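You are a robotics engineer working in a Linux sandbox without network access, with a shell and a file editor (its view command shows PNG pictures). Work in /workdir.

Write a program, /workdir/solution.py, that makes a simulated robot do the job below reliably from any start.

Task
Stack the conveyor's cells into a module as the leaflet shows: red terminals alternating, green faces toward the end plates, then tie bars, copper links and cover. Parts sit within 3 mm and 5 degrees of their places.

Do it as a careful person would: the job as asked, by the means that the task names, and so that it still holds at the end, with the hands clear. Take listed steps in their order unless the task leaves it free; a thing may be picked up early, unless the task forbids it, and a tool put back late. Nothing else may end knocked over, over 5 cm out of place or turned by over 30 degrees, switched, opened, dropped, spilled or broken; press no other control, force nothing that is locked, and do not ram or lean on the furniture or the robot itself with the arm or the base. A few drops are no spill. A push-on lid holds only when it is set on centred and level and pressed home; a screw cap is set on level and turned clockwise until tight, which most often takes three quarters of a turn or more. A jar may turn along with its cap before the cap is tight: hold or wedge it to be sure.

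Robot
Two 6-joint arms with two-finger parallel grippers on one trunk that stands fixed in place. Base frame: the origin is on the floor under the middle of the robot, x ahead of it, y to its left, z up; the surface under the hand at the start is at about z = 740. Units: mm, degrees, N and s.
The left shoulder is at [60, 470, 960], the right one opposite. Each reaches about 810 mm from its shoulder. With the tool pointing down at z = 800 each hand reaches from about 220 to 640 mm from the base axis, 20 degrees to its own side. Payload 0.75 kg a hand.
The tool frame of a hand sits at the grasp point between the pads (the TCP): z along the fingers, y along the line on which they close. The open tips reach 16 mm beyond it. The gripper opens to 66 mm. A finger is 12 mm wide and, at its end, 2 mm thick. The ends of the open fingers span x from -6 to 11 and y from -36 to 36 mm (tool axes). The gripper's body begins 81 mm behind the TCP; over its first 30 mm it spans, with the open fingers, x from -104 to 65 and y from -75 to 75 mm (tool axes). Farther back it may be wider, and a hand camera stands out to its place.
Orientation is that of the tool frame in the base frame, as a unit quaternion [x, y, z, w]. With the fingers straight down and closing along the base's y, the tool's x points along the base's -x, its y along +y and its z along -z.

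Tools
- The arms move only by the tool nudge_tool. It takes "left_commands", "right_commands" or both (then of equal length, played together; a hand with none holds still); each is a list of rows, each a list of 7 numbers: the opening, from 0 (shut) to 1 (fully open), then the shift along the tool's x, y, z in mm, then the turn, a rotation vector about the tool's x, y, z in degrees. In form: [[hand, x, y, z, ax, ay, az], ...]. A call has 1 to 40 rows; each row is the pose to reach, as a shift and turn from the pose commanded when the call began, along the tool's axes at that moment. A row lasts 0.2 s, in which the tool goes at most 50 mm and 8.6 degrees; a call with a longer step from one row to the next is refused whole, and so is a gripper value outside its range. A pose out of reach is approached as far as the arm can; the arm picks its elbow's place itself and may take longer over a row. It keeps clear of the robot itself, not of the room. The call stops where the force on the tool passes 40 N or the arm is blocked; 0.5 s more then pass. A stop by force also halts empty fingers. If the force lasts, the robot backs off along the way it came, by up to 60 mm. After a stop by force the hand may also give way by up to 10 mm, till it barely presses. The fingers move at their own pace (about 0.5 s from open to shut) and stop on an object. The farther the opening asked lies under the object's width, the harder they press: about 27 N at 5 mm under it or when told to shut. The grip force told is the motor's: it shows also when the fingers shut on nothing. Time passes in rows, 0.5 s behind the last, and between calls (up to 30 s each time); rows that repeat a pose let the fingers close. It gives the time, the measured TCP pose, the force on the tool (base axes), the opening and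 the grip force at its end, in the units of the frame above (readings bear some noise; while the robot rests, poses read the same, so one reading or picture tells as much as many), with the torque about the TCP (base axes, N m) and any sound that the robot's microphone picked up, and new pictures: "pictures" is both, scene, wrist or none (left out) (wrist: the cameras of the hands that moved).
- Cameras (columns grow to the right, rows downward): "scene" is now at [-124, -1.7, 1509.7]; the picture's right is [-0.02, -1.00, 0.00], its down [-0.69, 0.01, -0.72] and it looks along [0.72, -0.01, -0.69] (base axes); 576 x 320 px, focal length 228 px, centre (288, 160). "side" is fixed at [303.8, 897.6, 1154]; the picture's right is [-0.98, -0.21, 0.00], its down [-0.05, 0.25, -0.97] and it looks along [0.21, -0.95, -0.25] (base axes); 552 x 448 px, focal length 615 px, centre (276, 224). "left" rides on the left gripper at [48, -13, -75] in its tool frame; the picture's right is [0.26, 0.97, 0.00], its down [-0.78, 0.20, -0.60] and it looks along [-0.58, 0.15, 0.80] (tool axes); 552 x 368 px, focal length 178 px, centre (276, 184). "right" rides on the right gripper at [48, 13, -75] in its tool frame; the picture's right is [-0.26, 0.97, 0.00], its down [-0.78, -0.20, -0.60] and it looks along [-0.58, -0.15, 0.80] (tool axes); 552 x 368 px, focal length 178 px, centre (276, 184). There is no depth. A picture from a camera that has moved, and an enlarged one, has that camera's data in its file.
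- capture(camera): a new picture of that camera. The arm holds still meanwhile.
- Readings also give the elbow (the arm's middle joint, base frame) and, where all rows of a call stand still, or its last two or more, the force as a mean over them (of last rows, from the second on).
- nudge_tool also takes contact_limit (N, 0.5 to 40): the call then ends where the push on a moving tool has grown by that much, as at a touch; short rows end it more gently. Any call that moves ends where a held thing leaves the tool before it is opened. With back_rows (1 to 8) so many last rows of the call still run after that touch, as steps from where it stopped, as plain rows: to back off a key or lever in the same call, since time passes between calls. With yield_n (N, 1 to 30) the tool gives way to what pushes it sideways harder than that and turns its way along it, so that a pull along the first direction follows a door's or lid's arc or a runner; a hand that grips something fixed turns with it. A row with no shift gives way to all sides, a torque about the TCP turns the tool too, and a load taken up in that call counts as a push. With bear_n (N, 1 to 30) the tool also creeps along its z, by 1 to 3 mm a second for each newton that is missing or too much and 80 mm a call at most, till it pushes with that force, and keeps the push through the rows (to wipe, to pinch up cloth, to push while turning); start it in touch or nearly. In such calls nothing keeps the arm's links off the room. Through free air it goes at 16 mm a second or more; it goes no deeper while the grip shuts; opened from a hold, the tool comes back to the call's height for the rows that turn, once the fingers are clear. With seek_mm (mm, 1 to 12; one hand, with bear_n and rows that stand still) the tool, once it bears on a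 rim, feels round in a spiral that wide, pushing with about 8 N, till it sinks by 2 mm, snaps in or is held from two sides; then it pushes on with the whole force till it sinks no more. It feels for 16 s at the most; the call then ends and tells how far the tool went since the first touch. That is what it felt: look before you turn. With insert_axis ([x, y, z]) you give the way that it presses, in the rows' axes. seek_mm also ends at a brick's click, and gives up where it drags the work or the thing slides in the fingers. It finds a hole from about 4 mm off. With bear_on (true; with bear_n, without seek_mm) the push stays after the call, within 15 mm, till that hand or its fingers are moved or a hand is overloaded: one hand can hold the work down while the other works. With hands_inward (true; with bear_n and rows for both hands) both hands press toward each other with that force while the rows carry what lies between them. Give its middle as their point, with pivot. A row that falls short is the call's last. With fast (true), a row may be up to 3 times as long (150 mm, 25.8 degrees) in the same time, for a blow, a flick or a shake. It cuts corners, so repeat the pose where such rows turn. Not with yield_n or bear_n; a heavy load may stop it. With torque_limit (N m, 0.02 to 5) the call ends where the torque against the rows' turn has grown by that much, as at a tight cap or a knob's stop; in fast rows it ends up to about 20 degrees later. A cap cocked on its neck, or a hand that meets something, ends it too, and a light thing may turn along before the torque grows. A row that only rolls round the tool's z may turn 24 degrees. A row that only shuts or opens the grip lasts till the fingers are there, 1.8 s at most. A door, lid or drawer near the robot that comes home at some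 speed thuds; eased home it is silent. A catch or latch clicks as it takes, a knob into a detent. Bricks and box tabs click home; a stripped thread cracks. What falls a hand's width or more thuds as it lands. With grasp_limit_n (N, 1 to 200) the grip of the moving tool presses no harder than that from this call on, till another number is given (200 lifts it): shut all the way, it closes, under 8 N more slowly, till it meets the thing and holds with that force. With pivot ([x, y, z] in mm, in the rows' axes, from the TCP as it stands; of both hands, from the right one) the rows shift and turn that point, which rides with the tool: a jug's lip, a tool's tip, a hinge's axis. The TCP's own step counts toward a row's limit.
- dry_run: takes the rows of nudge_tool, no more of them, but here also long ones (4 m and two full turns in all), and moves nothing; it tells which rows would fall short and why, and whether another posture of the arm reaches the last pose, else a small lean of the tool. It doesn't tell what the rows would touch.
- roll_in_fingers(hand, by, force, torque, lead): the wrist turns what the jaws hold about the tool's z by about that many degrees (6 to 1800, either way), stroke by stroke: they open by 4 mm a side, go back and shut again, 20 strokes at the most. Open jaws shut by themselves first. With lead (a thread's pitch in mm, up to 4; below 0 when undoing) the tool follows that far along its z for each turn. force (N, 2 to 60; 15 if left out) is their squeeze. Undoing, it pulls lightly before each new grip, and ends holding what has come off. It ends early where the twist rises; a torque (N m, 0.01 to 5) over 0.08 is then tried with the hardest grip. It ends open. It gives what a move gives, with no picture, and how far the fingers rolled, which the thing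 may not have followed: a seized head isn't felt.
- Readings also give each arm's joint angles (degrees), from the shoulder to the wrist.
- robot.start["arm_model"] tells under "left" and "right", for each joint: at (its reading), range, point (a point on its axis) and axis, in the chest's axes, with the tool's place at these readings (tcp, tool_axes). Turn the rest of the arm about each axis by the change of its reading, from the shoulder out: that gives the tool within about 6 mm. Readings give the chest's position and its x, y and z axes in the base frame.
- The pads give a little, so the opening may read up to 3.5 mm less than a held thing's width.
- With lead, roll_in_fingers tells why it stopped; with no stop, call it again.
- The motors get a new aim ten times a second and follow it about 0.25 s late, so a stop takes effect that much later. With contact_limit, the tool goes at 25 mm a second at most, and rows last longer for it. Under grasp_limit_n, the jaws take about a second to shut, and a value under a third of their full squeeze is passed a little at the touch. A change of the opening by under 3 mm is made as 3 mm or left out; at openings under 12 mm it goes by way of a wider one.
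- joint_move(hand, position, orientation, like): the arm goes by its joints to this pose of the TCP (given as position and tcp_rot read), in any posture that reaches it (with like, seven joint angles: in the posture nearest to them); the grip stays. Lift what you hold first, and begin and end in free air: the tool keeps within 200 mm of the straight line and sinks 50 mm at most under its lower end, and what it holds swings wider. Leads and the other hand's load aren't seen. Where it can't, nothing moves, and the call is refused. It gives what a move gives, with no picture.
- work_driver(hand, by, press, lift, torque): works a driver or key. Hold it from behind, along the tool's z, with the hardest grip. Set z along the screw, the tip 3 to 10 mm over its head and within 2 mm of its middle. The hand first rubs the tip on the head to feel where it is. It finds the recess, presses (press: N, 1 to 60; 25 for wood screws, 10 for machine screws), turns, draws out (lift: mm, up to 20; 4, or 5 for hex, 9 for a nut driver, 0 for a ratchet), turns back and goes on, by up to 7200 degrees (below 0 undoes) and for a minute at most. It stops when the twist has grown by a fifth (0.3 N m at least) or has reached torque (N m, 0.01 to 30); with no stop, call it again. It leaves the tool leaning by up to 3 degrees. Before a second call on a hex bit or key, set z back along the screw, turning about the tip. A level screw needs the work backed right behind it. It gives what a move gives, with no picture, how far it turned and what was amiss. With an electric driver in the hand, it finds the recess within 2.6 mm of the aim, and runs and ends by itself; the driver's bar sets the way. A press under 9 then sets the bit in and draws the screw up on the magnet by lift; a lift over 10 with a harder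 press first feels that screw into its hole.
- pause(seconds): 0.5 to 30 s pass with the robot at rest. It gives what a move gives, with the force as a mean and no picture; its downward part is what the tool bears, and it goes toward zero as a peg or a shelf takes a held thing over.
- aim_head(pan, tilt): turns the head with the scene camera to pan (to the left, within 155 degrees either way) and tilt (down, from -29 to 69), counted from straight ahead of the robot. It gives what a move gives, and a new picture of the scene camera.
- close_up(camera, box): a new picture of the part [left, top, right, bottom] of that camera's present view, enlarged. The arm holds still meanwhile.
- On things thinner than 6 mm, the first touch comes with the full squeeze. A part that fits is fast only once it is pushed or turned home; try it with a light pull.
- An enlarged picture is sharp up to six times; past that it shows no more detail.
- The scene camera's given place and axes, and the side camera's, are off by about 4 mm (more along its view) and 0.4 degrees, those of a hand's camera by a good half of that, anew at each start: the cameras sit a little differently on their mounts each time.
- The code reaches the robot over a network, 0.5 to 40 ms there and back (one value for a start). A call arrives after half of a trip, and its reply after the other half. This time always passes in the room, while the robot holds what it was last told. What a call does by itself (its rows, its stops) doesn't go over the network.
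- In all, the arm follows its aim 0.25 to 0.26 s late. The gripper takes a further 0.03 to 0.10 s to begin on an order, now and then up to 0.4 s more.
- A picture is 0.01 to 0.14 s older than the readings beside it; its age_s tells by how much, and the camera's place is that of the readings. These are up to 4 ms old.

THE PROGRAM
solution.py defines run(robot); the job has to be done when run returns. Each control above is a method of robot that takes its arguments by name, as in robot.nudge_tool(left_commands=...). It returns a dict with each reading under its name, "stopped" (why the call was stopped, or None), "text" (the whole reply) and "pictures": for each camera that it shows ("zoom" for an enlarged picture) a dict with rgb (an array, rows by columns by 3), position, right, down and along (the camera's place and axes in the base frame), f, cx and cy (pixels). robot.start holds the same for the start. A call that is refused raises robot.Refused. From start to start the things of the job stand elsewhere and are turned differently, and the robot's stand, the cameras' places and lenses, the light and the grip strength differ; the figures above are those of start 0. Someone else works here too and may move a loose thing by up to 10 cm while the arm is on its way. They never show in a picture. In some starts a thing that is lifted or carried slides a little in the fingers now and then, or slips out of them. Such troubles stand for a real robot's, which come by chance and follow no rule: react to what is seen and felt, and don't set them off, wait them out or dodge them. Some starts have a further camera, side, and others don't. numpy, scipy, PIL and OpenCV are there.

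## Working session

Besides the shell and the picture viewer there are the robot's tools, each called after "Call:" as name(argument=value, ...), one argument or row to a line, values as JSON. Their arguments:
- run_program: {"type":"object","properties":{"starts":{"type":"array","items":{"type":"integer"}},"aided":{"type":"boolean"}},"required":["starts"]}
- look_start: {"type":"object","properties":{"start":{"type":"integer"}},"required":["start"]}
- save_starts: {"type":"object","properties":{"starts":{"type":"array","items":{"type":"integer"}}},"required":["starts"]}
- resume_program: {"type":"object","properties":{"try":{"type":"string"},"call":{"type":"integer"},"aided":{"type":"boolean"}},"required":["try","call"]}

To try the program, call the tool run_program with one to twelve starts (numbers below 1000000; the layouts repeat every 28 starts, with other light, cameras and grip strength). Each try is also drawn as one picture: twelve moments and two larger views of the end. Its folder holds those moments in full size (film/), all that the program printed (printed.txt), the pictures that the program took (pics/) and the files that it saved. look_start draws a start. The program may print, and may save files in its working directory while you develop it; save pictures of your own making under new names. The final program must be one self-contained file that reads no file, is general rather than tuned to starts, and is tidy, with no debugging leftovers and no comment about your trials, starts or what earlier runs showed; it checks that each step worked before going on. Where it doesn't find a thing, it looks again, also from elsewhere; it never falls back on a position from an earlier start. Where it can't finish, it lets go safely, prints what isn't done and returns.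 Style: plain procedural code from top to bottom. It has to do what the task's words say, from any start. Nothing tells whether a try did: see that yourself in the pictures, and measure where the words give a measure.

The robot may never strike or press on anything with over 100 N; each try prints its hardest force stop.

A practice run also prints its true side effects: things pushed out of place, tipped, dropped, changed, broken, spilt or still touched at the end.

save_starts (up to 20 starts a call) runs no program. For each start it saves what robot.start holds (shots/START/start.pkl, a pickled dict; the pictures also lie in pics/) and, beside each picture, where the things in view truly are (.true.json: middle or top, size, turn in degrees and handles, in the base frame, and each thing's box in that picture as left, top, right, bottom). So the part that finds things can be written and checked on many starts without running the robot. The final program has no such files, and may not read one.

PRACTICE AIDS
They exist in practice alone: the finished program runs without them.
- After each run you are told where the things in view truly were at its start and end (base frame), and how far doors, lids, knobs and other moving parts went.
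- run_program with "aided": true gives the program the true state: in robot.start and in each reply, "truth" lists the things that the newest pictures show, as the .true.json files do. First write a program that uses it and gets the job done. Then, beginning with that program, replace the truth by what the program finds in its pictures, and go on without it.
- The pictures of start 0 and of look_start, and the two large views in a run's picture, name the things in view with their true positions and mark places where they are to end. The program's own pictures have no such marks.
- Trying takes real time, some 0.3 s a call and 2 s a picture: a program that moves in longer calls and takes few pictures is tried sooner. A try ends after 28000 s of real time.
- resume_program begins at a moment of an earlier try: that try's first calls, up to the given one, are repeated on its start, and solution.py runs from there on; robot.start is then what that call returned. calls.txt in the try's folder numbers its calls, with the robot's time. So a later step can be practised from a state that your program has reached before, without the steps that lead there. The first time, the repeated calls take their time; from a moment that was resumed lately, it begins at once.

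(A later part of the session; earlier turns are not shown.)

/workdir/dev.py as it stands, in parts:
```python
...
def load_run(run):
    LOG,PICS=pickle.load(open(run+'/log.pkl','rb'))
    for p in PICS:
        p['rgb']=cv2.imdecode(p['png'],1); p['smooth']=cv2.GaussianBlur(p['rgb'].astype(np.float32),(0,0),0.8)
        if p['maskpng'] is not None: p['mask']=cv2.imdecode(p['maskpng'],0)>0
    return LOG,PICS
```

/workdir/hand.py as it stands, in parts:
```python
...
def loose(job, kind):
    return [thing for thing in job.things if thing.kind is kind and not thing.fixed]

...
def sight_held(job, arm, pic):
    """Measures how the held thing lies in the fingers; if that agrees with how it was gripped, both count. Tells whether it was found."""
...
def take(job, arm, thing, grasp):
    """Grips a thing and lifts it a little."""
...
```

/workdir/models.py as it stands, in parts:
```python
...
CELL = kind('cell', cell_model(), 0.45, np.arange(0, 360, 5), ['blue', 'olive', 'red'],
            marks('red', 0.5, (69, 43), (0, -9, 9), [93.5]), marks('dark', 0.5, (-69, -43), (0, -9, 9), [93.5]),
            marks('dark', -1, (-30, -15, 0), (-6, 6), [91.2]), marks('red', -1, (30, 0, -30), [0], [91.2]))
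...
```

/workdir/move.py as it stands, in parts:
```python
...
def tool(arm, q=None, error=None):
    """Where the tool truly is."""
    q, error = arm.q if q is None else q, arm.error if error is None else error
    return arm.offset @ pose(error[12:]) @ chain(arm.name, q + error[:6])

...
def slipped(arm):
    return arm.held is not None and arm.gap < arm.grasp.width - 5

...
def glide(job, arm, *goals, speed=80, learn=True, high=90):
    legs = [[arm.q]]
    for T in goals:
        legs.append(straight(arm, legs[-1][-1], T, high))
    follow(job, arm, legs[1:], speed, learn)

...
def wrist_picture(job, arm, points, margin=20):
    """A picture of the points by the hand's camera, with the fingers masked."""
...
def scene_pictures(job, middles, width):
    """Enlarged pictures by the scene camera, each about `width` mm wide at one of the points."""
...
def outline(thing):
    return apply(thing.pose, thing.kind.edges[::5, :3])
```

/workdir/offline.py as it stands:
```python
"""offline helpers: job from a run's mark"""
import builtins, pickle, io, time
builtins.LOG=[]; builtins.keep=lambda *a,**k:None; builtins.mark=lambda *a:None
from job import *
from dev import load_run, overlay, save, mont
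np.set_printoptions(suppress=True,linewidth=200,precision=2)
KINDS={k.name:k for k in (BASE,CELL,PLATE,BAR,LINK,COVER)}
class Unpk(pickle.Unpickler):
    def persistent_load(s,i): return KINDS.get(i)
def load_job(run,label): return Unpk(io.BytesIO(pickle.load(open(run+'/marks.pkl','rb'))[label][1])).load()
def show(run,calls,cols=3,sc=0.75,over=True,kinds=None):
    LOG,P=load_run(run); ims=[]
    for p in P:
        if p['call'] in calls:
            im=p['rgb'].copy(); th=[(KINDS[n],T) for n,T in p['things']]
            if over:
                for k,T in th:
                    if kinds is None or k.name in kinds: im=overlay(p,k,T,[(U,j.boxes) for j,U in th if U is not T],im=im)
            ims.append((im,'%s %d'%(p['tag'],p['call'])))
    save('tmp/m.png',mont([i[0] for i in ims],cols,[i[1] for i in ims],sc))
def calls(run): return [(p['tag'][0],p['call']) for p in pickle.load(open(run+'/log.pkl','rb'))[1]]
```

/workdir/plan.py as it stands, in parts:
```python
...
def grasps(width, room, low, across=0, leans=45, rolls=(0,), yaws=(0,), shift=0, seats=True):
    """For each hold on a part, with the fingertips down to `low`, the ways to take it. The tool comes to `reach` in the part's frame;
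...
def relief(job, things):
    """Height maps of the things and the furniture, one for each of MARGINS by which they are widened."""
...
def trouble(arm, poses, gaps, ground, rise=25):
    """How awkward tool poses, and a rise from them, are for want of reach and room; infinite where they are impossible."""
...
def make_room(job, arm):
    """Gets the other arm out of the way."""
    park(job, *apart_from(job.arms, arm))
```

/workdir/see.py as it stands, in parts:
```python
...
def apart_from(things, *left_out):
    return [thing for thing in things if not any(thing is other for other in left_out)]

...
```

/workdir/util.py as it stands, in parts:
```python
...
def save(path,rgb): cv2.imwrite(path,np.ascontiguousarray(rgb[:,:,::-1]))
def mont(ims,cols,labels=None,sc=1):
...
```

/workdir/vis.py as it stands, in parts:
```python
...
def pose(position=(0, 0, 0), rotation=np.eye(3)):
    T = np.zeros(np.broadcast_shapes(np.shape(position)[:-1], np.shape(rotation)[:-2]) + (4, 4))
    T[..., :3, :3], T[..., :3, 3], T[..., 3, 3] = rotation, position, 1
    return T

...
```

View /workdir/tmp/m.png

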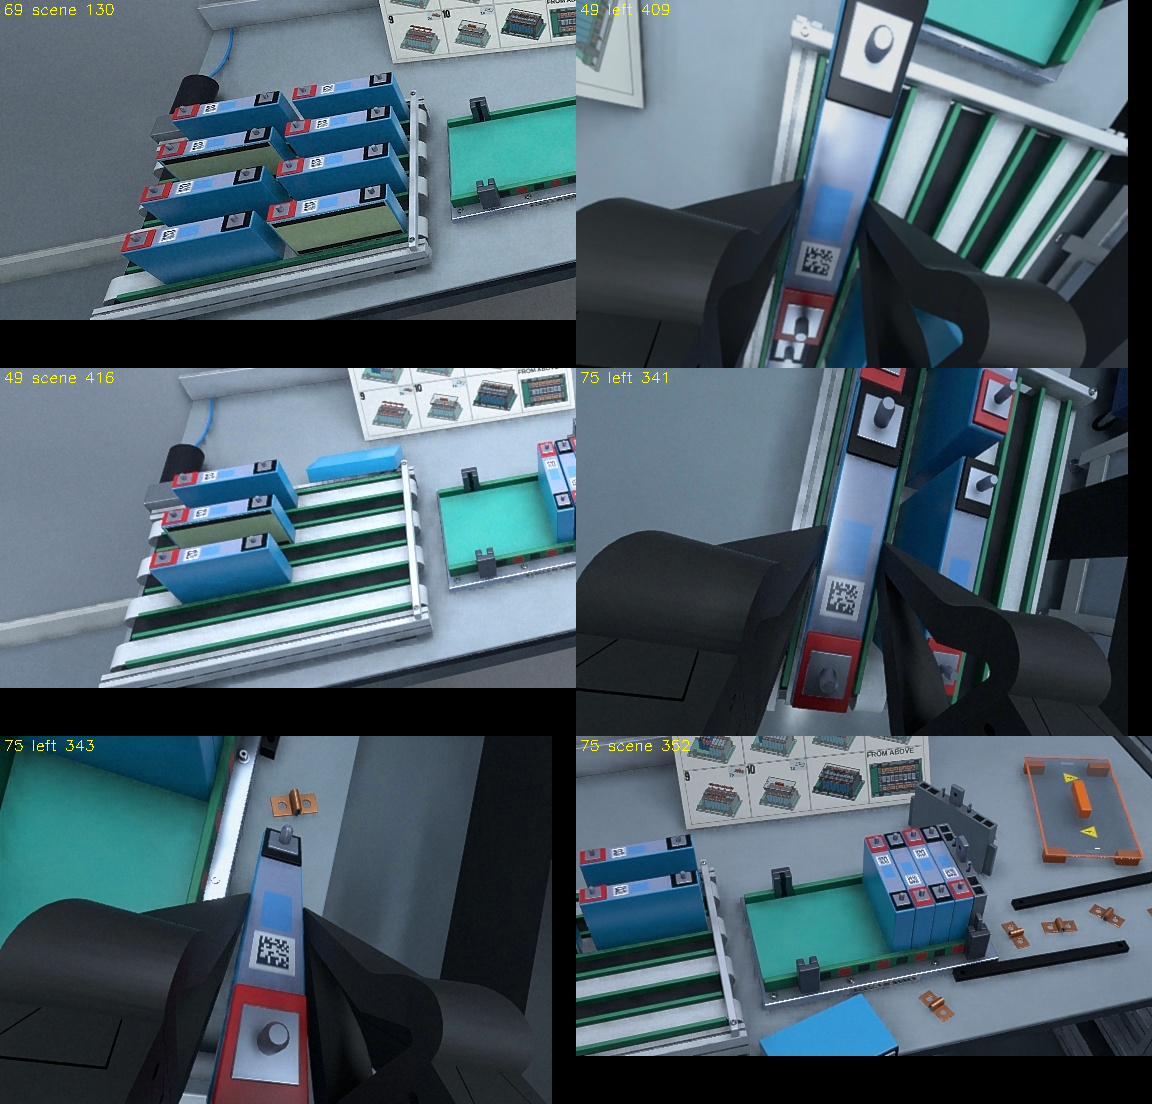

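```bash
cd /workdir && cat harness.py build.py; cat exp_f.py; grep -n "^==" runs/034_start69/out.txt | head -5 | cut -c1-100;  grep -n "^==" runs/034_start49/out.txt | cut -c1-60 | head -12; grep -n "^==" runs/034_start68/out.txt | cut -c1-60 | tail -2; grep -n ">>" runs/034_start{49,68,69}/out.txt | cut -c1-120
```

```text
import sys, pickle, traceback, base64, zlib, io, time
np.set_printoptions(suppress=True, linewidth=200, precision=2)
KINDS = {k.name: k for k in (BASE, CELL, PLATE, BAR, LINK, COVER)}
LOG, PICS, MARKS, JOBS = [], [], {}, []
class Counted:
    def __init__(s, robot, calls): s.r, s.calls, s.Refused, s.start, s.time, s.wall, s.t0 = robot, calls, robot.Refused, robot.start, 0, {}, time.time()
    def __getattr__(s, name):
        def call(**kw):
            s.calls += 1
            t0 = time.time()
            reply = getattr(s.r, name)(**kw)
            s.wall[name] = s.wall.get(name, 0) + time.time() - t0
            s.time = reply.get('time_s', s.time)
            extra = [l for l in reply.get('text', '').splitlines() if not l.startswith(('time_s', 'left_', 'right_', 'chest', 'head pan', 'left joints', 'right joints', 'stops so'))]
            if extra and 'time_s' in reply: print('   >>', s.calls, name, ' | '.join(extra)[:400])
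            return reply
        return call
class Pk(pickle.Pickler):
    def persistent_id(s, o):
        if isinstance(o, Counted): return 'robot'
        if isinstance(o, SimpleNamespace) and KINDS.get(getattr(o, 'name', None)) is o: return o.name
        if isinstance(o, np.ndarray) and o.ndim == 3 and o.size > 50000: return 'none'
class Unpk(pickle.Unpickler):
    def persistent_load(s, i): return ROBOT if i == 'robot' else KINDS.get(i)
def mark(job, label):
    b = io.BytesIO(); Pk(b).dump(job)
    while label in MARKS: label += "'"
    MARKS[label] = (ROBOT.calls, b.getvalue()); JOBS[:] = [job]
    print('== %s call %d t %.0f wall %.0f cpu %.0f' % (label, ROBOT.calls, ROBOT.time, time.time() - ROBOT.t0, time.process_time()), {k: round(v) for k, v in ROBOT.wall.items()})
def keep(tag, pic, **more):
    PICS.append(dict(tag=tag, call=ROBOT.calls, **{k: v for k, v in pic.items() if k not in ('smooth', 'maps', 'rgb', 'mask')}, **more,
                     png=cv2.imencode('.jpg', pic['rgb'], [1, 95])[1], maskpng=cv2.imencode('.png', pic['mask'].astype(np.uint8))[1] if 'mask' in pic else None))
real_run = run
def one_thread():
    import ctypes, os
    print('env', {k: v for k, v in os.environ.items() if 'THREAD' in k}, cv2.getNumThreads(), os.cpu_count())
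        lib = ctypes.CDLL(path)
        for name in ('scipy_openblas_set_num_threads64_', 'scipy_openblas_set_num_threads'):
            if hasattr(lib, name): print(name, getattr(lib, name.replace('set', 'get'))()); getattr(lib, name)(1)
    cv2.setNumThreads(1)
def run(robot):
    global ROBOT
    ROBOT = Counted(robot, RESUME[0] if RESUME else 0)
    out, sys.stdout = sys.stdout, open('out.txt', 'w', buffering=1)
    try:
        try: one_thread()
        except Exception as e: print(e)
        if RESUME: go_on(Unpk(io.BytesIO(zlib.decompress(base64.b64decode(RESUME[1])))).load())
        else: real_run(ROBOT)
    except Exception:
        traceback.print_exc(file=sys.stdout); out.write('EXC ' + traceback.format_exc().splitlines()[-1][:150] + '\n')
    finally:
        if JOBS: mark(JOBS[0], 'end')
        sys.stdout.close(); sys.stdout = out
        pickle.dump(MARKS, open('marks.pkl', 'wb')); pickle.dump((LOG, PICS), open('log.pkl', 'wb'))
"""build.py [-final] [-resume runs/NNN_startS label] files...  -> solution.py"""
import sys,re,pickle,base64,zlib
args=sys.argv[1:]; final='-final' in args; args=[a for a in args if a!='-final']; state=''
if '-resume' in args:
    i=args.index('-resume'); run,label=args[i+1:i+3]; del args[i:i+3]
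    marks=pickle.load(open(run+'/marks.pkl','rb')); calls,blob=marks[label]
    state='RESUME=(%d,%r)\n'%(calls,base64.b64encode(zlib.compress(blob))); print('resume at call',calls)
out=[]
for f in args:
    lines=[l for l in open(f) if not re.match(r'from (vis|arm|models|body|see|move|plan|task|hand|find|job) import',l)]
    out.append(''.join(l for l in lines if not(final and '#dbg' in l)))
if not final: out.append((state or 'RESUME=None\n')+open('harness.py').read())
open('solution.py','w').write('\n'.join(out))
def go_on(job):
    arm=job.arms[0]; slot=job.slots[6]
    thing=min(loose(job,CELL),key=lambda t:np.linalg.norm(t.pose[:2,3]-(594,240)))
    leg=plan(job,thing,slot,job.things); print(desc(job,thing,leg))
    make_room(job,arm); take(job,arm,thing,leg.grasp)
    end=posture(arm,lifted(leg.goal,20)@inv(arm.grip),arm.q[1],90)
    room,legs=route(arm,arm.q,end,relief(job,apart_from(job.things,thing))[2],7.3)
    up=legs[0]; q0=arm.q
    for speed in (130,60,200):
        path=paced(arm,up,speed); way=np.sign(up[-1]-up[0])*(np.abs(up[-1]-up[0])>.3); c=centres(arm,path)+way*PLAY; t=ROBOT.time
        send(job,arm,c); print('UP',speed,len(path),round(ROBOT.time-t,1),arm.q-up[-1],tool(arm)[2,3]-tool(arm,up[-1])[2,3],job.reply['left_force'])
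        send(job,arm,[c[-1]]*3); print('   ',arm.q-up[-1])
        sight_held(job,arm,wrist_picture(job,arm,outline(thing)))
        if speed!=200: follow(job,arm,[up[::-1]],80); print('DOWN',arm.q-q0)
    over=legs[2]; n=len(over)
    for a,b in ((0,n//5),(n//5,2*n//5),(2*n//5,n-1)):
        follow(job,arm,[over[a:b+1]],130); print('OVER',arm.q-over[b],thing.pose[:3,3])
        sight_held(job,arm,wrist_picture(job,arm,outline(thing)))
    d=legs[3]; n=len(d)
    for a,b in ((0,n//2),(n//2,n-1)):
        follow(job,arm,[d[a:b+1]],130); print('DESC',arm.q-d[b],thing.pose[:3,3])
        sight_held(job,arm,wrist_picture(job,arm,outline(thing)))
4:== start call 0 t 0 wall 0 cpu 1 {}
11:== seen call 9 t 9 wall 25 cpu 8 {'joint_move': 8, 'aim_head': 3, 'close_up': 5}
47:== s0 call 44 t 88 wall 128 cpu 16 {'joint_move': 9, 'aim_head': 3, 'close_up': 25, 'nudge_tool':
112:== s1 call 117 t 237 wall 328 cpu 30 {'joint_move': 10, 'aim_head': 3, 'close_up': 39, 'nudge_to
124:== p call 117 t 237 wall 336 cpu 38 {'joint_move': 10, 'aim_head': 3, 'close_up': 39, 'nudge_too
4:== start call 0 t 0 wall 0 cpu 1 {}
11:== seen call 9 t 9 wall 25 cpu 8 {'joint_move': 7, 'aim_h
47:== s0 call 46 t 91 wall 120 cpu 16 {'joint_move': 9, 'aim
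126:== s1 call 129 t 258 wall 337 cpu 37 {'joint_move': 10, 
138:== p call 129 t 258 wall 339 cpu 39 {'joint_move': 10, '
180:== s2 call 183 t 352 wall 458 cpu 41 {'joint_move': 10, 
241:== s3 call 258 t 483 wall 627 cpu 48 {'joint_move': 12, 
297:== s4 call 324 t 592 wall 781 cpu 52 {'joint_move': 12, 
341:== s5 call 382 t 688 wall 922 cpu 55 {'joint_move': 12, 
415:== s6 call 475 t 856 wall 1151 cpu 68 {'joint_move': 13,
469:== s7 call 550 t 981 wall 1312 cpu 72 {'joint_move': 14,
474:== end call 551 t 988 wall 1318 cpu 72 {'joint_move': 14
479:== s8 call 515 t 942 wall 1276 cpu 71 {'joint_move': 10,
747:== end call 724 t 1621 wall 2066 cpu 216 {'joint_move': 
runs/034_start49/out.txt:191:   >> 192 nudge_tool stopped in row 4 (left hand): the held thing left the tool; the comman
runs/034_start49/out.txt:364:   >> 410 nudge_tool stopped in row 4 (left hand): the held thing left the tool; the comman
runs/034_start68/out.txt:501:   >> 539 nudge_tool stopped in row 5 (right hand): the held thing left the tool; the comma
runs/034_start68/out.txt:515:   >> 555 nudge_tool heard: thud, thud, thud | stopped in row 7 (right hand): the held thin
runs/034_start69/out.txt:75:   >> 71 nudge_tool stopped in row 20 (left hand): the held thing left the tool; the command
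runs/034_start69/out.txt:132:   >> 124 nudge_tool stopped in row 7 (left hand): the held thing left the tool; the comman
```

```bash
cd /workdir && cat > exp_g.py <<'E'
def go_on(job):
    arm=job.arms[0]
    thing=min(loose(job,CELL),key=lambda t:np.linalg.norm(t.pose[:2,3]-(337,263)))
    ground=relief(job,apart_from(job.things,thing))
    ways=[w[0] for w in grasps(26.5,16,42,leans=15,seats=False)]
    cost=trouble(arm,thing.pose@np.array([w.reach for w in ways]),np.array([w.gap for w in ways]),ground)+[w.cost for w in ways]
    print(cost); way=ways[cost.argmin()]; way.index=0
    make_room(job,arm)
    def state(tag):
        print(tag,'gap',arm.gap,'tool',tool(arm)[:3,3],'force',job.reply['left_force'],job.reply['left_finger_force'])
        pic=wrist_picture(job,arm,outline(thing))
        scene_pictures(job,[thing.pose[:3,3]+50*Z],400)
        if arm.held and not slipped(arm): sight_held(job,arm,pic)
    try:
        take(job,arm,thing,way)
        state('lifted')
        for d in ((0,0,15),(0,-40,0),(0,-40,0),(0,80,0),(0,0,-15)):
            glide(job,arm,pose(np.array(d,float))@tool(arm),speed=60); state(str(d))
    except Mishap as m:
        print('mishap',m); state('after')
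        job.robot.pause(seconds=2); state('later')
E
python3 build.py -resume runs/034_start69 p vis.py models.py arm.py see.py move.py plan.py hand.py find.py job.py exp_g.py
```

```text
resume at call 117
```

Call:
resume_program(
  try="034_start69",
  call=117,
)

```text
start 69: the program ran to its end; ended at 267 s after 25 calls; force stops 0; side effects: pm cell is still touched; picture: runs/035_start69/film.png
truly, at the start (base frame, mm): green-faced short cell middle [333.0, 267.0, 842.0], turned -180.0 degrees; short cell middle [405.0, 267.0, 842.0], turned -180.0 degrees; short cell middle [477.0, 267.0, 842.0], turned -180.0 degrees; short cell middle [549.0, 267.0, 842.0], turned -180.0 degrees; short cell middle [333.0, 433.0, 842.0], turned -180.0 degrees; short cell middle [405.0, 433.0, 842.0], turned -180.0 degrees; short cell middle [549.0, 433.0, 842.0], turned -180.0 degrees; green-faced short cell middle [477.0, 433.0, 842.0], turned -180.0 degrees; eared end plate middle [655.0, -98.0, 802.0], turned 8.0 degrees; tie bar middle [400.0, -355.0, 745.0], turned -90.0 degrees; eared end plate middle [634.0, 103.0, 802.0], turned -2.0 degrees; tie bar middle [446.0, -377.0, 745.0], turned -88.0 degrees; copper link middle [281.0, -426.0, 745.0], turned -117.0 degrees; copper link middle [302.0, -101.0, 745.0], turned 56.0 degrees; copper link middle [291.0, -351.0, 745.0], turned 17.0 degrees; copper link middle [318.0, -519.0, 745.0], turned 113.0 degrees
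truly, at the end (base frame, mm): green-faced short cell middle [340.0, 284.0, 850.0], turned -179.0 degrees; short cell middle [405.0, 267.0, 842.0], turned -180.0 degrees; short cell middle [477.0, 267.0, 842.0], turned -180.0 degrees; short cell middle [549.0, 267.0, 842.0], turned -180.0 degrees; short cell middle [333.0, 433.0, 842.0], turned -180.0 degrees; short cell middle [405.0, 433.0, 842.0], turned -180.0 degrees; short cell middle [549.0, 433.0, 842.0], turned -180.0 degrees; green-faced short cell middle [477.0, 433.0, 842.0], turned -180.0 degrees; eared end plate middle [574.0, -564.0, 802.0], turned 91.0 degrees; tie bar middle [400.0, -355.0, 745.0], turned -90.0 degrees; eared end plate middle [454.0, -156.0, 826.0], turned -90.0 degrees; tie bar middle [446.0, -377.0, 745.0], turned -88.0 degrees; copper link middle [281.0, -426.0, 745.0], turned -117.0 degrees; copper link middle [302.0, -101.0, 745.0], turned 56.0 degrees; copper link middle [291.0, -351.0, 745.0], turned 17.0 degrees; copper link middle [318.0, -519.0, 745.0], turned 113.0 degrees
```

```bash
cd /workdir; cat runs/035_start69/out.txt | cut -c1-220; python3 - <<'E'
from offline import *
LOG_,P=load_run('runs/035_start69')
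ims=[(p['rgb'],'%s %d'%(p['tag'],p['call'])) for p in P]
save('tmp/m.png',mont([i[0] for i in ims],4,[i[1] for i in ims],0.6))
E
```

```text
env {'OPENBLAS_NUM_THREADS': '1', 'OMP_NUM_THREADS': '1'} 2 2
scipy_openblas_set_num_threads64_ 1
scipy_openblas_set_num_threads 1
[1.35 0.66 0.29 0.18 0.29 0.29 0.18 0.29 0.66 2.35]
  travel right 86.0 [[19.0, 79.0, 70.0], [19.0, 79.0, 70.0], [-12.0, 99.0, 91.0], [-12.0, 99.0, 91.0]] 
  travel left 43.0 [[-11.0, 97.0, 94.0], [-11.0, 97.0, 94.0], [-2.0, 115.0, 65.0], [3.0, 120.0, 56.0]] 
  sight 0.9 [ 0.21  0.44 -0.41  0.21 -0.14  0.16]
  hunt 0 [-0.02  0.72  0.6   0.02  0.02  0.07]
  hunt 1 [ 0.2  -0.14  0.37 -0.24 -0.2   0.08]
  gap 26.2 23.6 [ 0.09 -0.47 -0.26  0.21  0.24 -0.06]
  held 0.52 [-13.97  -0.22  20.12   0.15 -10.61  -0.41] [1.39 0.47 0.26 0.29 0.85 0.18] 399 26.2
lifted gap 26.2 tool [339.66 262.7  879.82] force [-1.1, 1.9, 0.8] 22.5
  held 0.9 [ 7.37 -0.12 11.08 -0.07  9.69  0.16] [0.47 0.3  0.16 0.2  0.29 0.07] 416 26.2
(0, 0, 15) gap 26.2 tool [338.77 262.82 893.77] force [-0.3, 0.1, -7.3] 22.2
  held 0.86 [ 0.28 -0.05  0.15  0.03  0.23  0.07] [0.47 0.29 0.15 0.2  0.29 0.06] 0 26.2
(0, -40, 0) gap 27.2 tool [347.78 237.68 897.95] force [-4.0, 12.6, 9.5] 22.9
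  held 0.88 [-17.48  -1.72  -7.68  -0.25 -10.1    2.04] [0.48 0.3  0.21 0.24 0.3  0.09] 417 27.2
(0, -40, 0) gap 26.9 tool [348.41 194.63 902.69] force [-3.4, 3.4, 5.9] 22.8
  held 0.9 [-31.84   2.07 -29.18  -1.46 -26.39  -0.33] [1.19 0.17 0.33 0.23 0.61 0.45] 2730 26.9
(0, 80, 0) gap 26.2 tool [344.25 268.46 899.17] force [-1.5, -2.5, -6.6] 22.9
  held 0.84 [38.22  2.22 31.95  0.84 37.59 -2.41] [1.15 0.26 0.14 0.17 0.72 0.06] 6575 26.2
(0, 0, -15) gap 26.2 tool [343.62 267.71 883.98] force [-2.6, 0.5, 0.7] 23.0
  held 0.86 [-0.97 -0.28 -0.5   0.16 -0.79 -0.01] [0.46 0.2  0.11 0.14 0.28 0.05] 3 26.2
```

View /workdir/tmp/m.png

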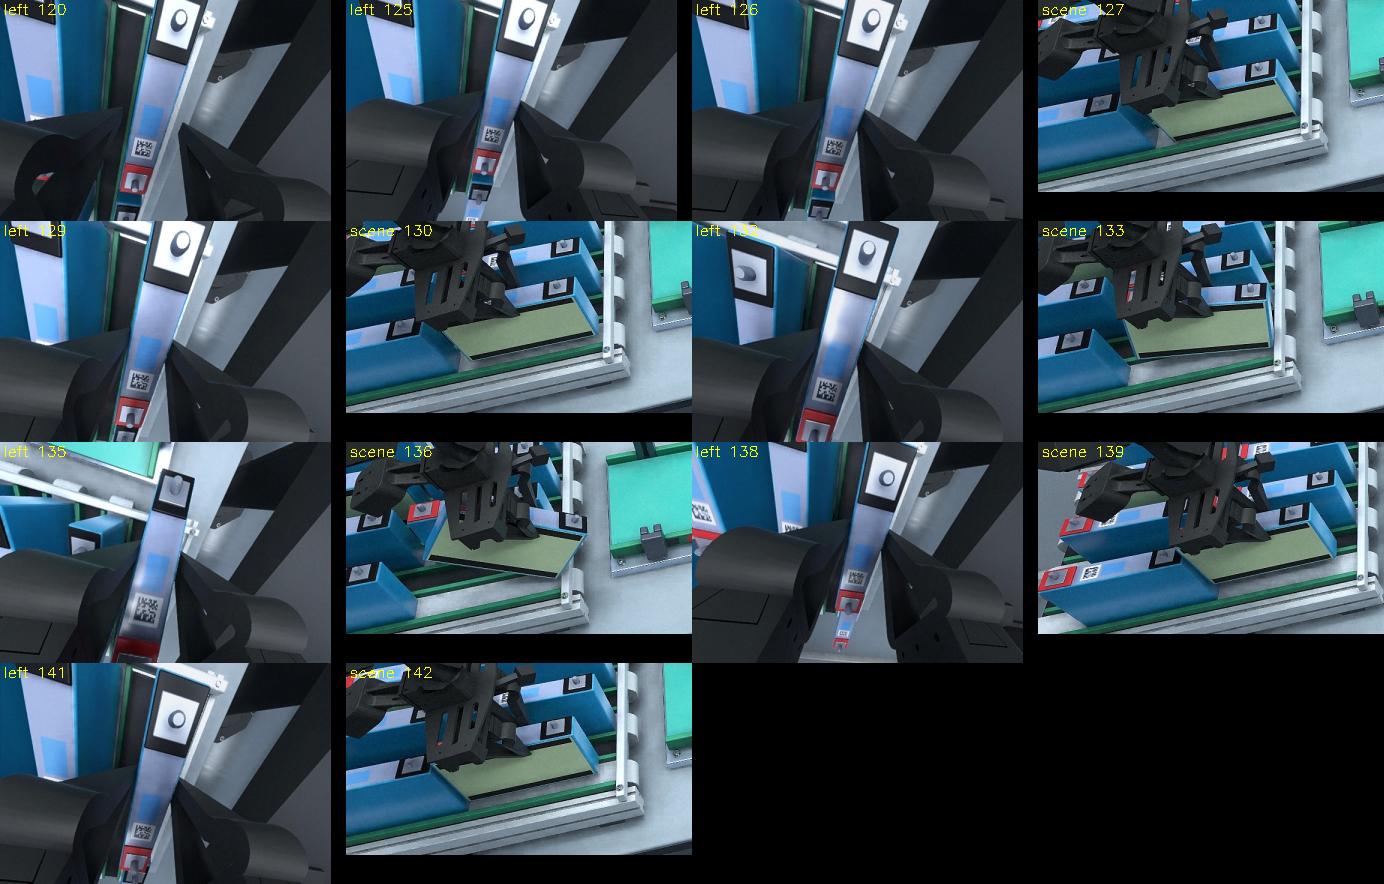

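```bash
cd /workdir
sed -n 409,440p runs/034_start54/out.txt | cut -c1-200; grep -h -B12 "^  set " runs/03[24]*/out.txt | grep -E "^PLAN|^  set " | paste - - | grep ",50)" | sed -E 's/ +/ /g' | cut -c1-170 | head -40; sed -n 120,244p vis.py
```

```text
PLAN l c22 DRAGL45a5 q56H>51H(95,382,50) cell [601.91  65.28 790.  ]
  travel right 95.0 [[38.0, 52.0, 90.0], [38.0, 52.0, 90.0], [-13.0, 100.0, 91.0], [-13.0, 100.0, 91.0]] 
  travel left 24.0 [[-12.0, 98.0, 92.0], [-12.0, 98.0, 92.0], [50.0, 46.0, 64.0], [50.0, 46.0, 64.0]] 
  sight 0.86 [-0.98 -0.93 -1.32  0.25  0.22 -1.12]
  hunt 0 [-1.55  0.01  0.21 -0.03  0.31 -0.2 ]
  hunt 4 [-0.44  0.26 -0.03 -1.15  0.58 -0.52]
  gap 27.2 33.4 [-0.56  0.2  -0.19 -0.62  1.13 -0.06]
  held 0.88 [ 0.91 -0.25  1.66 -0.22  0.56  0.16] [0.6  0.23 0.15 0.18 0.38 0.09] 3 26.3
  slid [-2.85 -3.61 -0.59  0.12 -0.16 -1.29] [5.3, -1.9, -7.9]
  held 0.86 [ 1.41  0.27  2.35 -0.1   1.03 -0.27] [0.59 0.22 0.13 0.17 0.37 0.1 ] 7 26.3
  hunt 4 [-1.24  1.24 -4.16  0.5   0.59  0.17]
  sink 11.2 -0.0
  sink 11.2 0.0
  set [ 2.33 -3.24  8.3  -1.46 -0.06 -0.1 ]
carry: the spot is taken
FAILED
  routes [(13, 91), (13, 92), (29, 63), (13, 74), (13, 76), (24, 42)]
  travel left 24.0 [[52.0, 47.0, 71.0], [52.0, 45.0, 73.0], [52.0, 40.0, 50.0], [59.0, 43.0, 42.0]] 
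  held 0.91 [-5.99  0.21  8.46 -0.03  0.87 -0.37] [0.61 0.26 0.16 0.21 0.38 0.1 ] 14 26.3
  hunt 0 [-0.18 -0.09  1.74 -0.28  0.05  0.22]
  sink 5.3 0.1
  set [-0.08  0.24  2.16  0.28 -0.05 -0.22]
PLAN r c4 L8 q28>45Ht11/61 cell [ 367.9 -177.4  740. ]
  travel left 26.0 [[54.0, 47.0, 45.0], [54.0, 47.0, 45.0], [-11.0, 98.0, 92.0], [-11.0, 98.0, 92.0]] 
  travel right 43.0 [[-13.0, 100.0, 91.0], [-13.0, 100.0, 91.0], [21.0, 91.0, 72.0], [23.0, 93.0, 68.0]] 
  sight 0.93 [0.16 1.32 0.48 0.09 0.04 0.58]
  hunt 0 [-0.57  1.17  2.25  0.3  -0.19  0.07]
  hunt 3 [-0.23  0.12  0.92 -0.03 -0.51  0.1 ]
  gap 26.3 33.5 [-0.56  0.23 -0.82  0.45 -0.21 -0.12]
  held 0.87 [ 0.34  0.06  0.51 -0.13 -0.14 -0.18] [0.47 0.39 0.2  0.26 0.29 0.11] 1 26.3
  routes [(43, 60), (43, 67), (44, 63), (26, 45), (26, 50), (26, 48)]
  travel right 26.0 [[26.0, 94.0, 64.0], [19.0, 86.0, 79.0], [38.0, 50.0, 88.0], [41.0, 61.0, 75.0]] 
PLAN l c9 L8 q21>-1(-119,473,50) cell [471.74 337.13 790. ]	 set [-1.91 2.78 -0.1 0.58 0.67 -0.07]
PLAN l c37 L45a14 q50H>55H(-52,448,50) cell [595.13 74.4 790. ]	 set [-0.96 -1.82 -0.15 -0.34 0.07 0.03]
PLAN l c15 L8 q32>42H(-122,307,50) cell [450.1 212.87 790. ]	 set [ 8.08 3.36 24.37 -0.19 -2.43 1.31]
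PLAN l c9 L8 q34>40H(-124,306,50) cell [381.58 108.02 790. ]	 set [ 0.63 -0.98 -0.33 0.36 0.19 -0.32]
 set [-1.35 0.82 -0.22 0.41 0.72 -0.22]	PLAN l c9 L8 q26>40H(-124,306,50) cell [381.78 108.18 790. ]
 set [-1.74 1.31 -1.04 0.28 0.46 0.02]	PLAN l c40 DRAGL53a10 q59H>50H(93,474,50) cell [598.01 17.37 790. ]
 set [ 0.02 0.73 -1.25 0.49 -0.02 -0.18]	PLAN l c19 L30a5 q46H>51H(-123,398,50) cell [598.84 184.52 790. ]
 set [-2.73 -0.03 -0.3 0.25 0.49 -0.27]	PLAN l c11 L8 q34>40H(-124,306,50) cell [380.4 107.34 790. ]
PLAN l c32 DRAGL60 q62H>51H(92,474,50) cell [600.76 69.15 790. ]	 set [ 1.35 3.23 1.08 0.5 -0.07 -0.06]
PLAN l c18 L23a5 q45H>49H(-121,332,50) cell [601.52 238.34 790. ]	 set [-1.33 1.6 0.43 0.28 0.6 0.16]

def rod(base, radius, height, colour, spacing, axis=Z, across=X, weight=1.0, sides=12):
    """The flanks of a round rod."""
    rows, step = [], 2 * np.pi / sides
    radial = lambda a: np.cos(a) * across + np.sin(a) * np.cross(axis, across)
    for a in np.arange(sides) * step:
        start = np.array(base, float) + radius * radial(a)
        rows.append(line(start, start + height * axis, radial(a), radial(a - step / 2), radial(a + step / 2), colour, spacing, weight))
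    return np.vstack(rows)

def placed(edges, T):
    out = edges.copy()
    out[:, :15] = (edges[:, :15].reshape(-1, 3) @ T[:3, :3].T).reshape(-1, 15)
    out[:, :3] += T[:3, 3]
    return out

def hidden(eye, points, solids):
    """Which points lie behind one of the solids, each a pose with an array of boxes."""
    blocked = np.zeros(len(points), bool)
    for T, boxes in solids:
        start = apply(inv(T), eye)
        way = apply(inv(T), points) - start
        way[np.abs(way) < 1e-9] = 1e-9
        t = (np.asarray(boxes, float)[None] - start) / way[:, None, None]
        enter, leave = t.min(2).max(2), t.max(2).min(2)
        blocked |= ((enter < leave) & (enter < 1) & (leave > 0)).any(1)
    return blocked

def visible_edges(pic, edges, T, solids):
    """Picks the edge samples in view; gives their rows, pixels, outward normals and sensitivity to a step of T."""
    e, eye = placed(edges, T), pic['pose'][:3, 3]
    view = unit(eye - e[:, :3])
    face1, face2 = (view * e[:, 9:12]).sum(1), (view * e[:, 12:15]).sum(1)
    flat = (e[:, 9:12] * e[:, 12:15]).sum(1) > 0.999
    keep = np.where(flat, face1 > 0.2, (face1 * face2 < 0) & (np.maximum(face1, face2) > 0.08)) & (np.abs((view * e[:, 3:6]).sum(1)) < 0.96)
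    uv, size = project(pic, e[:, :3]), np.array(pic['rgb'].shape[1::-1])
    keep &= (uv > 3).all(1) & (uv < size - 4).all(1) & (-view @ pic['pose'][:3, 2] > 0.1)
    index = np.flatnonzero(keep)
    if 'mask' in pic:
        index = index[~pic['mask'][uv[index, 1].astype(int), uv[index, 0].astype(int)]]
    index = index[~hidden(eye, e[index, :3] + 0.9 * e[index, 6:9] + 0.6 * view[index], solids)]
    e, uv = e[index], uv[index]
    along = unit(project(pic, e[:, :3] + 0.1 * e[:, 3:6]) - uv)
    normal = along[:, ::-1] * [1, -1]
    normal *= np.sign((normal * (project(pic, e[:, :3] + 0.1 * e[:, 6:9]) - uv)).sum(1))[:, None]
    local = apply(inv(pic['pose']), e[:, :3])
    slope = np.c_[normal, -(normal * local[:, :2]).sum(1) / local[:, 2]] * (pic['f'] / local[:, 2:]) @ pic['pose'][:3, :3].T
    return index, uv, normal, np.c_[slope, np.cross(e[:, :3] - T[:3, 3], slope) * np.pi / 180]

def edge_strength(pic, uv, normal, colour, reach):
    """How well the colour step of each sample shows at each pixel of its normal, from 0 to 1."""
    offsets = np.arange(-reach - 1, reach + 2)[None, :, None]
    def profile(side):
        at = (uv[:, None] + offsets * normal[:, None] + side * (normal[:, ::-1] * [1, -1])[:, None]).astype(np.float32)
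        return cv2.remap(pic['smooth'], at[..., 0], at[..., 1], cv2.INTER_LINEAR, borderMode=cv2.BORDER_REPLICATE)
    left, right = profile(-1), profile(1)
    both = left + right
    step, cross = (both[:, :-2] - both[:, 2:]) / 4, (left - right)[:, 1:-1] / 2
    signed = colour.any(1)[:, None]
    value = np.where(signed, np.einsum('nsc,nc->ns', step, colour), np.linalg.norm(step, axis=2))
    value = np.maximum(value - 0.4 * np.where(signed, np.abs(np.einsum('nsc,nc->ns', cross, colour)), np.linalg.norm(cross, axis=2)), 0)
    return value / (value + 6)

def find_edges(pics, edges, T, solids, reach):
    found = []
    for pic in pics:
        index, uv, normal, J = visible_edges(pic, edges, T, solids)
        if len(index):
            found.append((J, edges[index, 18], edge_strength(pic, uv, normal, edges[index, 15:18], reach)))
    return [np.concatenate(column) for column in zip(*found)] if found else None

def peaks(strength):
    """Strength at the local maxima, 0 elsewhere, and their places to a fraction of a pixel."""
    a, b, c = strength[:, :-2], strength[:, 1:-1], strength[:, 2:]
    top = (b > a) & (b >= c) & (b > 0.2)
    place = np.arange(b.shape[1]) - b.shape[1] // 2 + np.where(top, 0.5 * (a - c) / np.minimum(a - 2 * b + c, -1e-6), 0)
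    return np.where(top, b, 0), place

def settle(J, weight, height, place, step, pull, precision, widths):
    """Robust least squares of a step against the nearest strong edges. Gives step, score and information."""
    rows = np.arange(len(J))
    for width in widths:
        miss = place - (J @ step)[:, None]
        merit = height ** 2 * np.exp(-0.5 * (miss / width) ** 2)
        best = merit.argmax(1)
        w = weight * merit[rows, best] / max(width, 1.0) ** 2
        information = (J.T * w) @ J
        step = np.linalg.solve(information + precision, (J.T * w) @ place[rows, best] + precision @ pull)
    near = np.exp(-0.5 * (miss[rows, best] / 1.5) ** 2)
    return step, (weight * height[rows, best] * near).sum(), information, (weight * near * (height[rows, best] > 0)).sum() / (weight.sum() + 5)

def fit(pics, model, guess, spread, others=()):
    """Fits a model's pose to the edges in the pictures, near a guess with the covariance `spread`.
    Gives the pose, the share of its edges that were found (less where few are in view), and the information that the pictures held."""
    edges, boxes = model.edges, model.boxes
    precision, T = np.linalg.inv(spread), guess
    root = np.linalg.cholesky(spread)
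    draws = np.random.default_rng(0).normal(size=(1500, 6)) @ root.T
    for scale in (1.0, 0.3, 0, 0):
        solids = [(T, boxes), *others]
        found = find_edges(pics, edges, T, solids, 6)
        if found is None:
            return guess, 0.0, np.zeros((6, 6))
        J, weight, strength = found
        pull, starts, blur = difference(guess, T), [np.zeros(6)], 1.5
        sway = scale * np.median(np.linalg.norm(J @ root, axis=1))
        if sway > 1.2:
            reach = int(min(3.5 * sway + 6, 120))
            J, weight, strength = find_edges(pics, edges, T, solids, reach)
            blur = max(1.5, sway / 4)
            some = np.arange(0, len(J), len(J) // 400 + 1)
            wide = cv2.dilate(strength[some], np.ones((1, 2 * int(blur / 2) + 1)))
            wide = cv2.GaussianBlur(wide, (0, 1), blur)
            at = np.clip(np.rint(J[some] @ (scale * draws.T)).astype(int) + reach, 0, 2 * reach)
            score = weight[some] @ np.take_along_axis(wide, at, 1)
            starts += list(scale * draws[np.argsort(-score)[:6]])
        height, place = peaks(strength)
        widths = np.r_[np.geomspace(1.5 * blur, 1.2, 6), 1.0, 1.0]
        results = [settle(J, weight, height, place, s, pull, precision, widths) for s in starts]
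        step, _, information, share = max(results, key=lambda r: r[1] - 0.5 * (r[0] - pull) @ precision @ (r[0] - pull))
        T = moved(T, step)
    return T, share, information

def spread(shift, tilt, yaw=None):
    return np.diag(np.r_[np.broadcast_to(shift, 3), tilt, tilt, tilt if yaw is None else yaw] ** 2.0)
```

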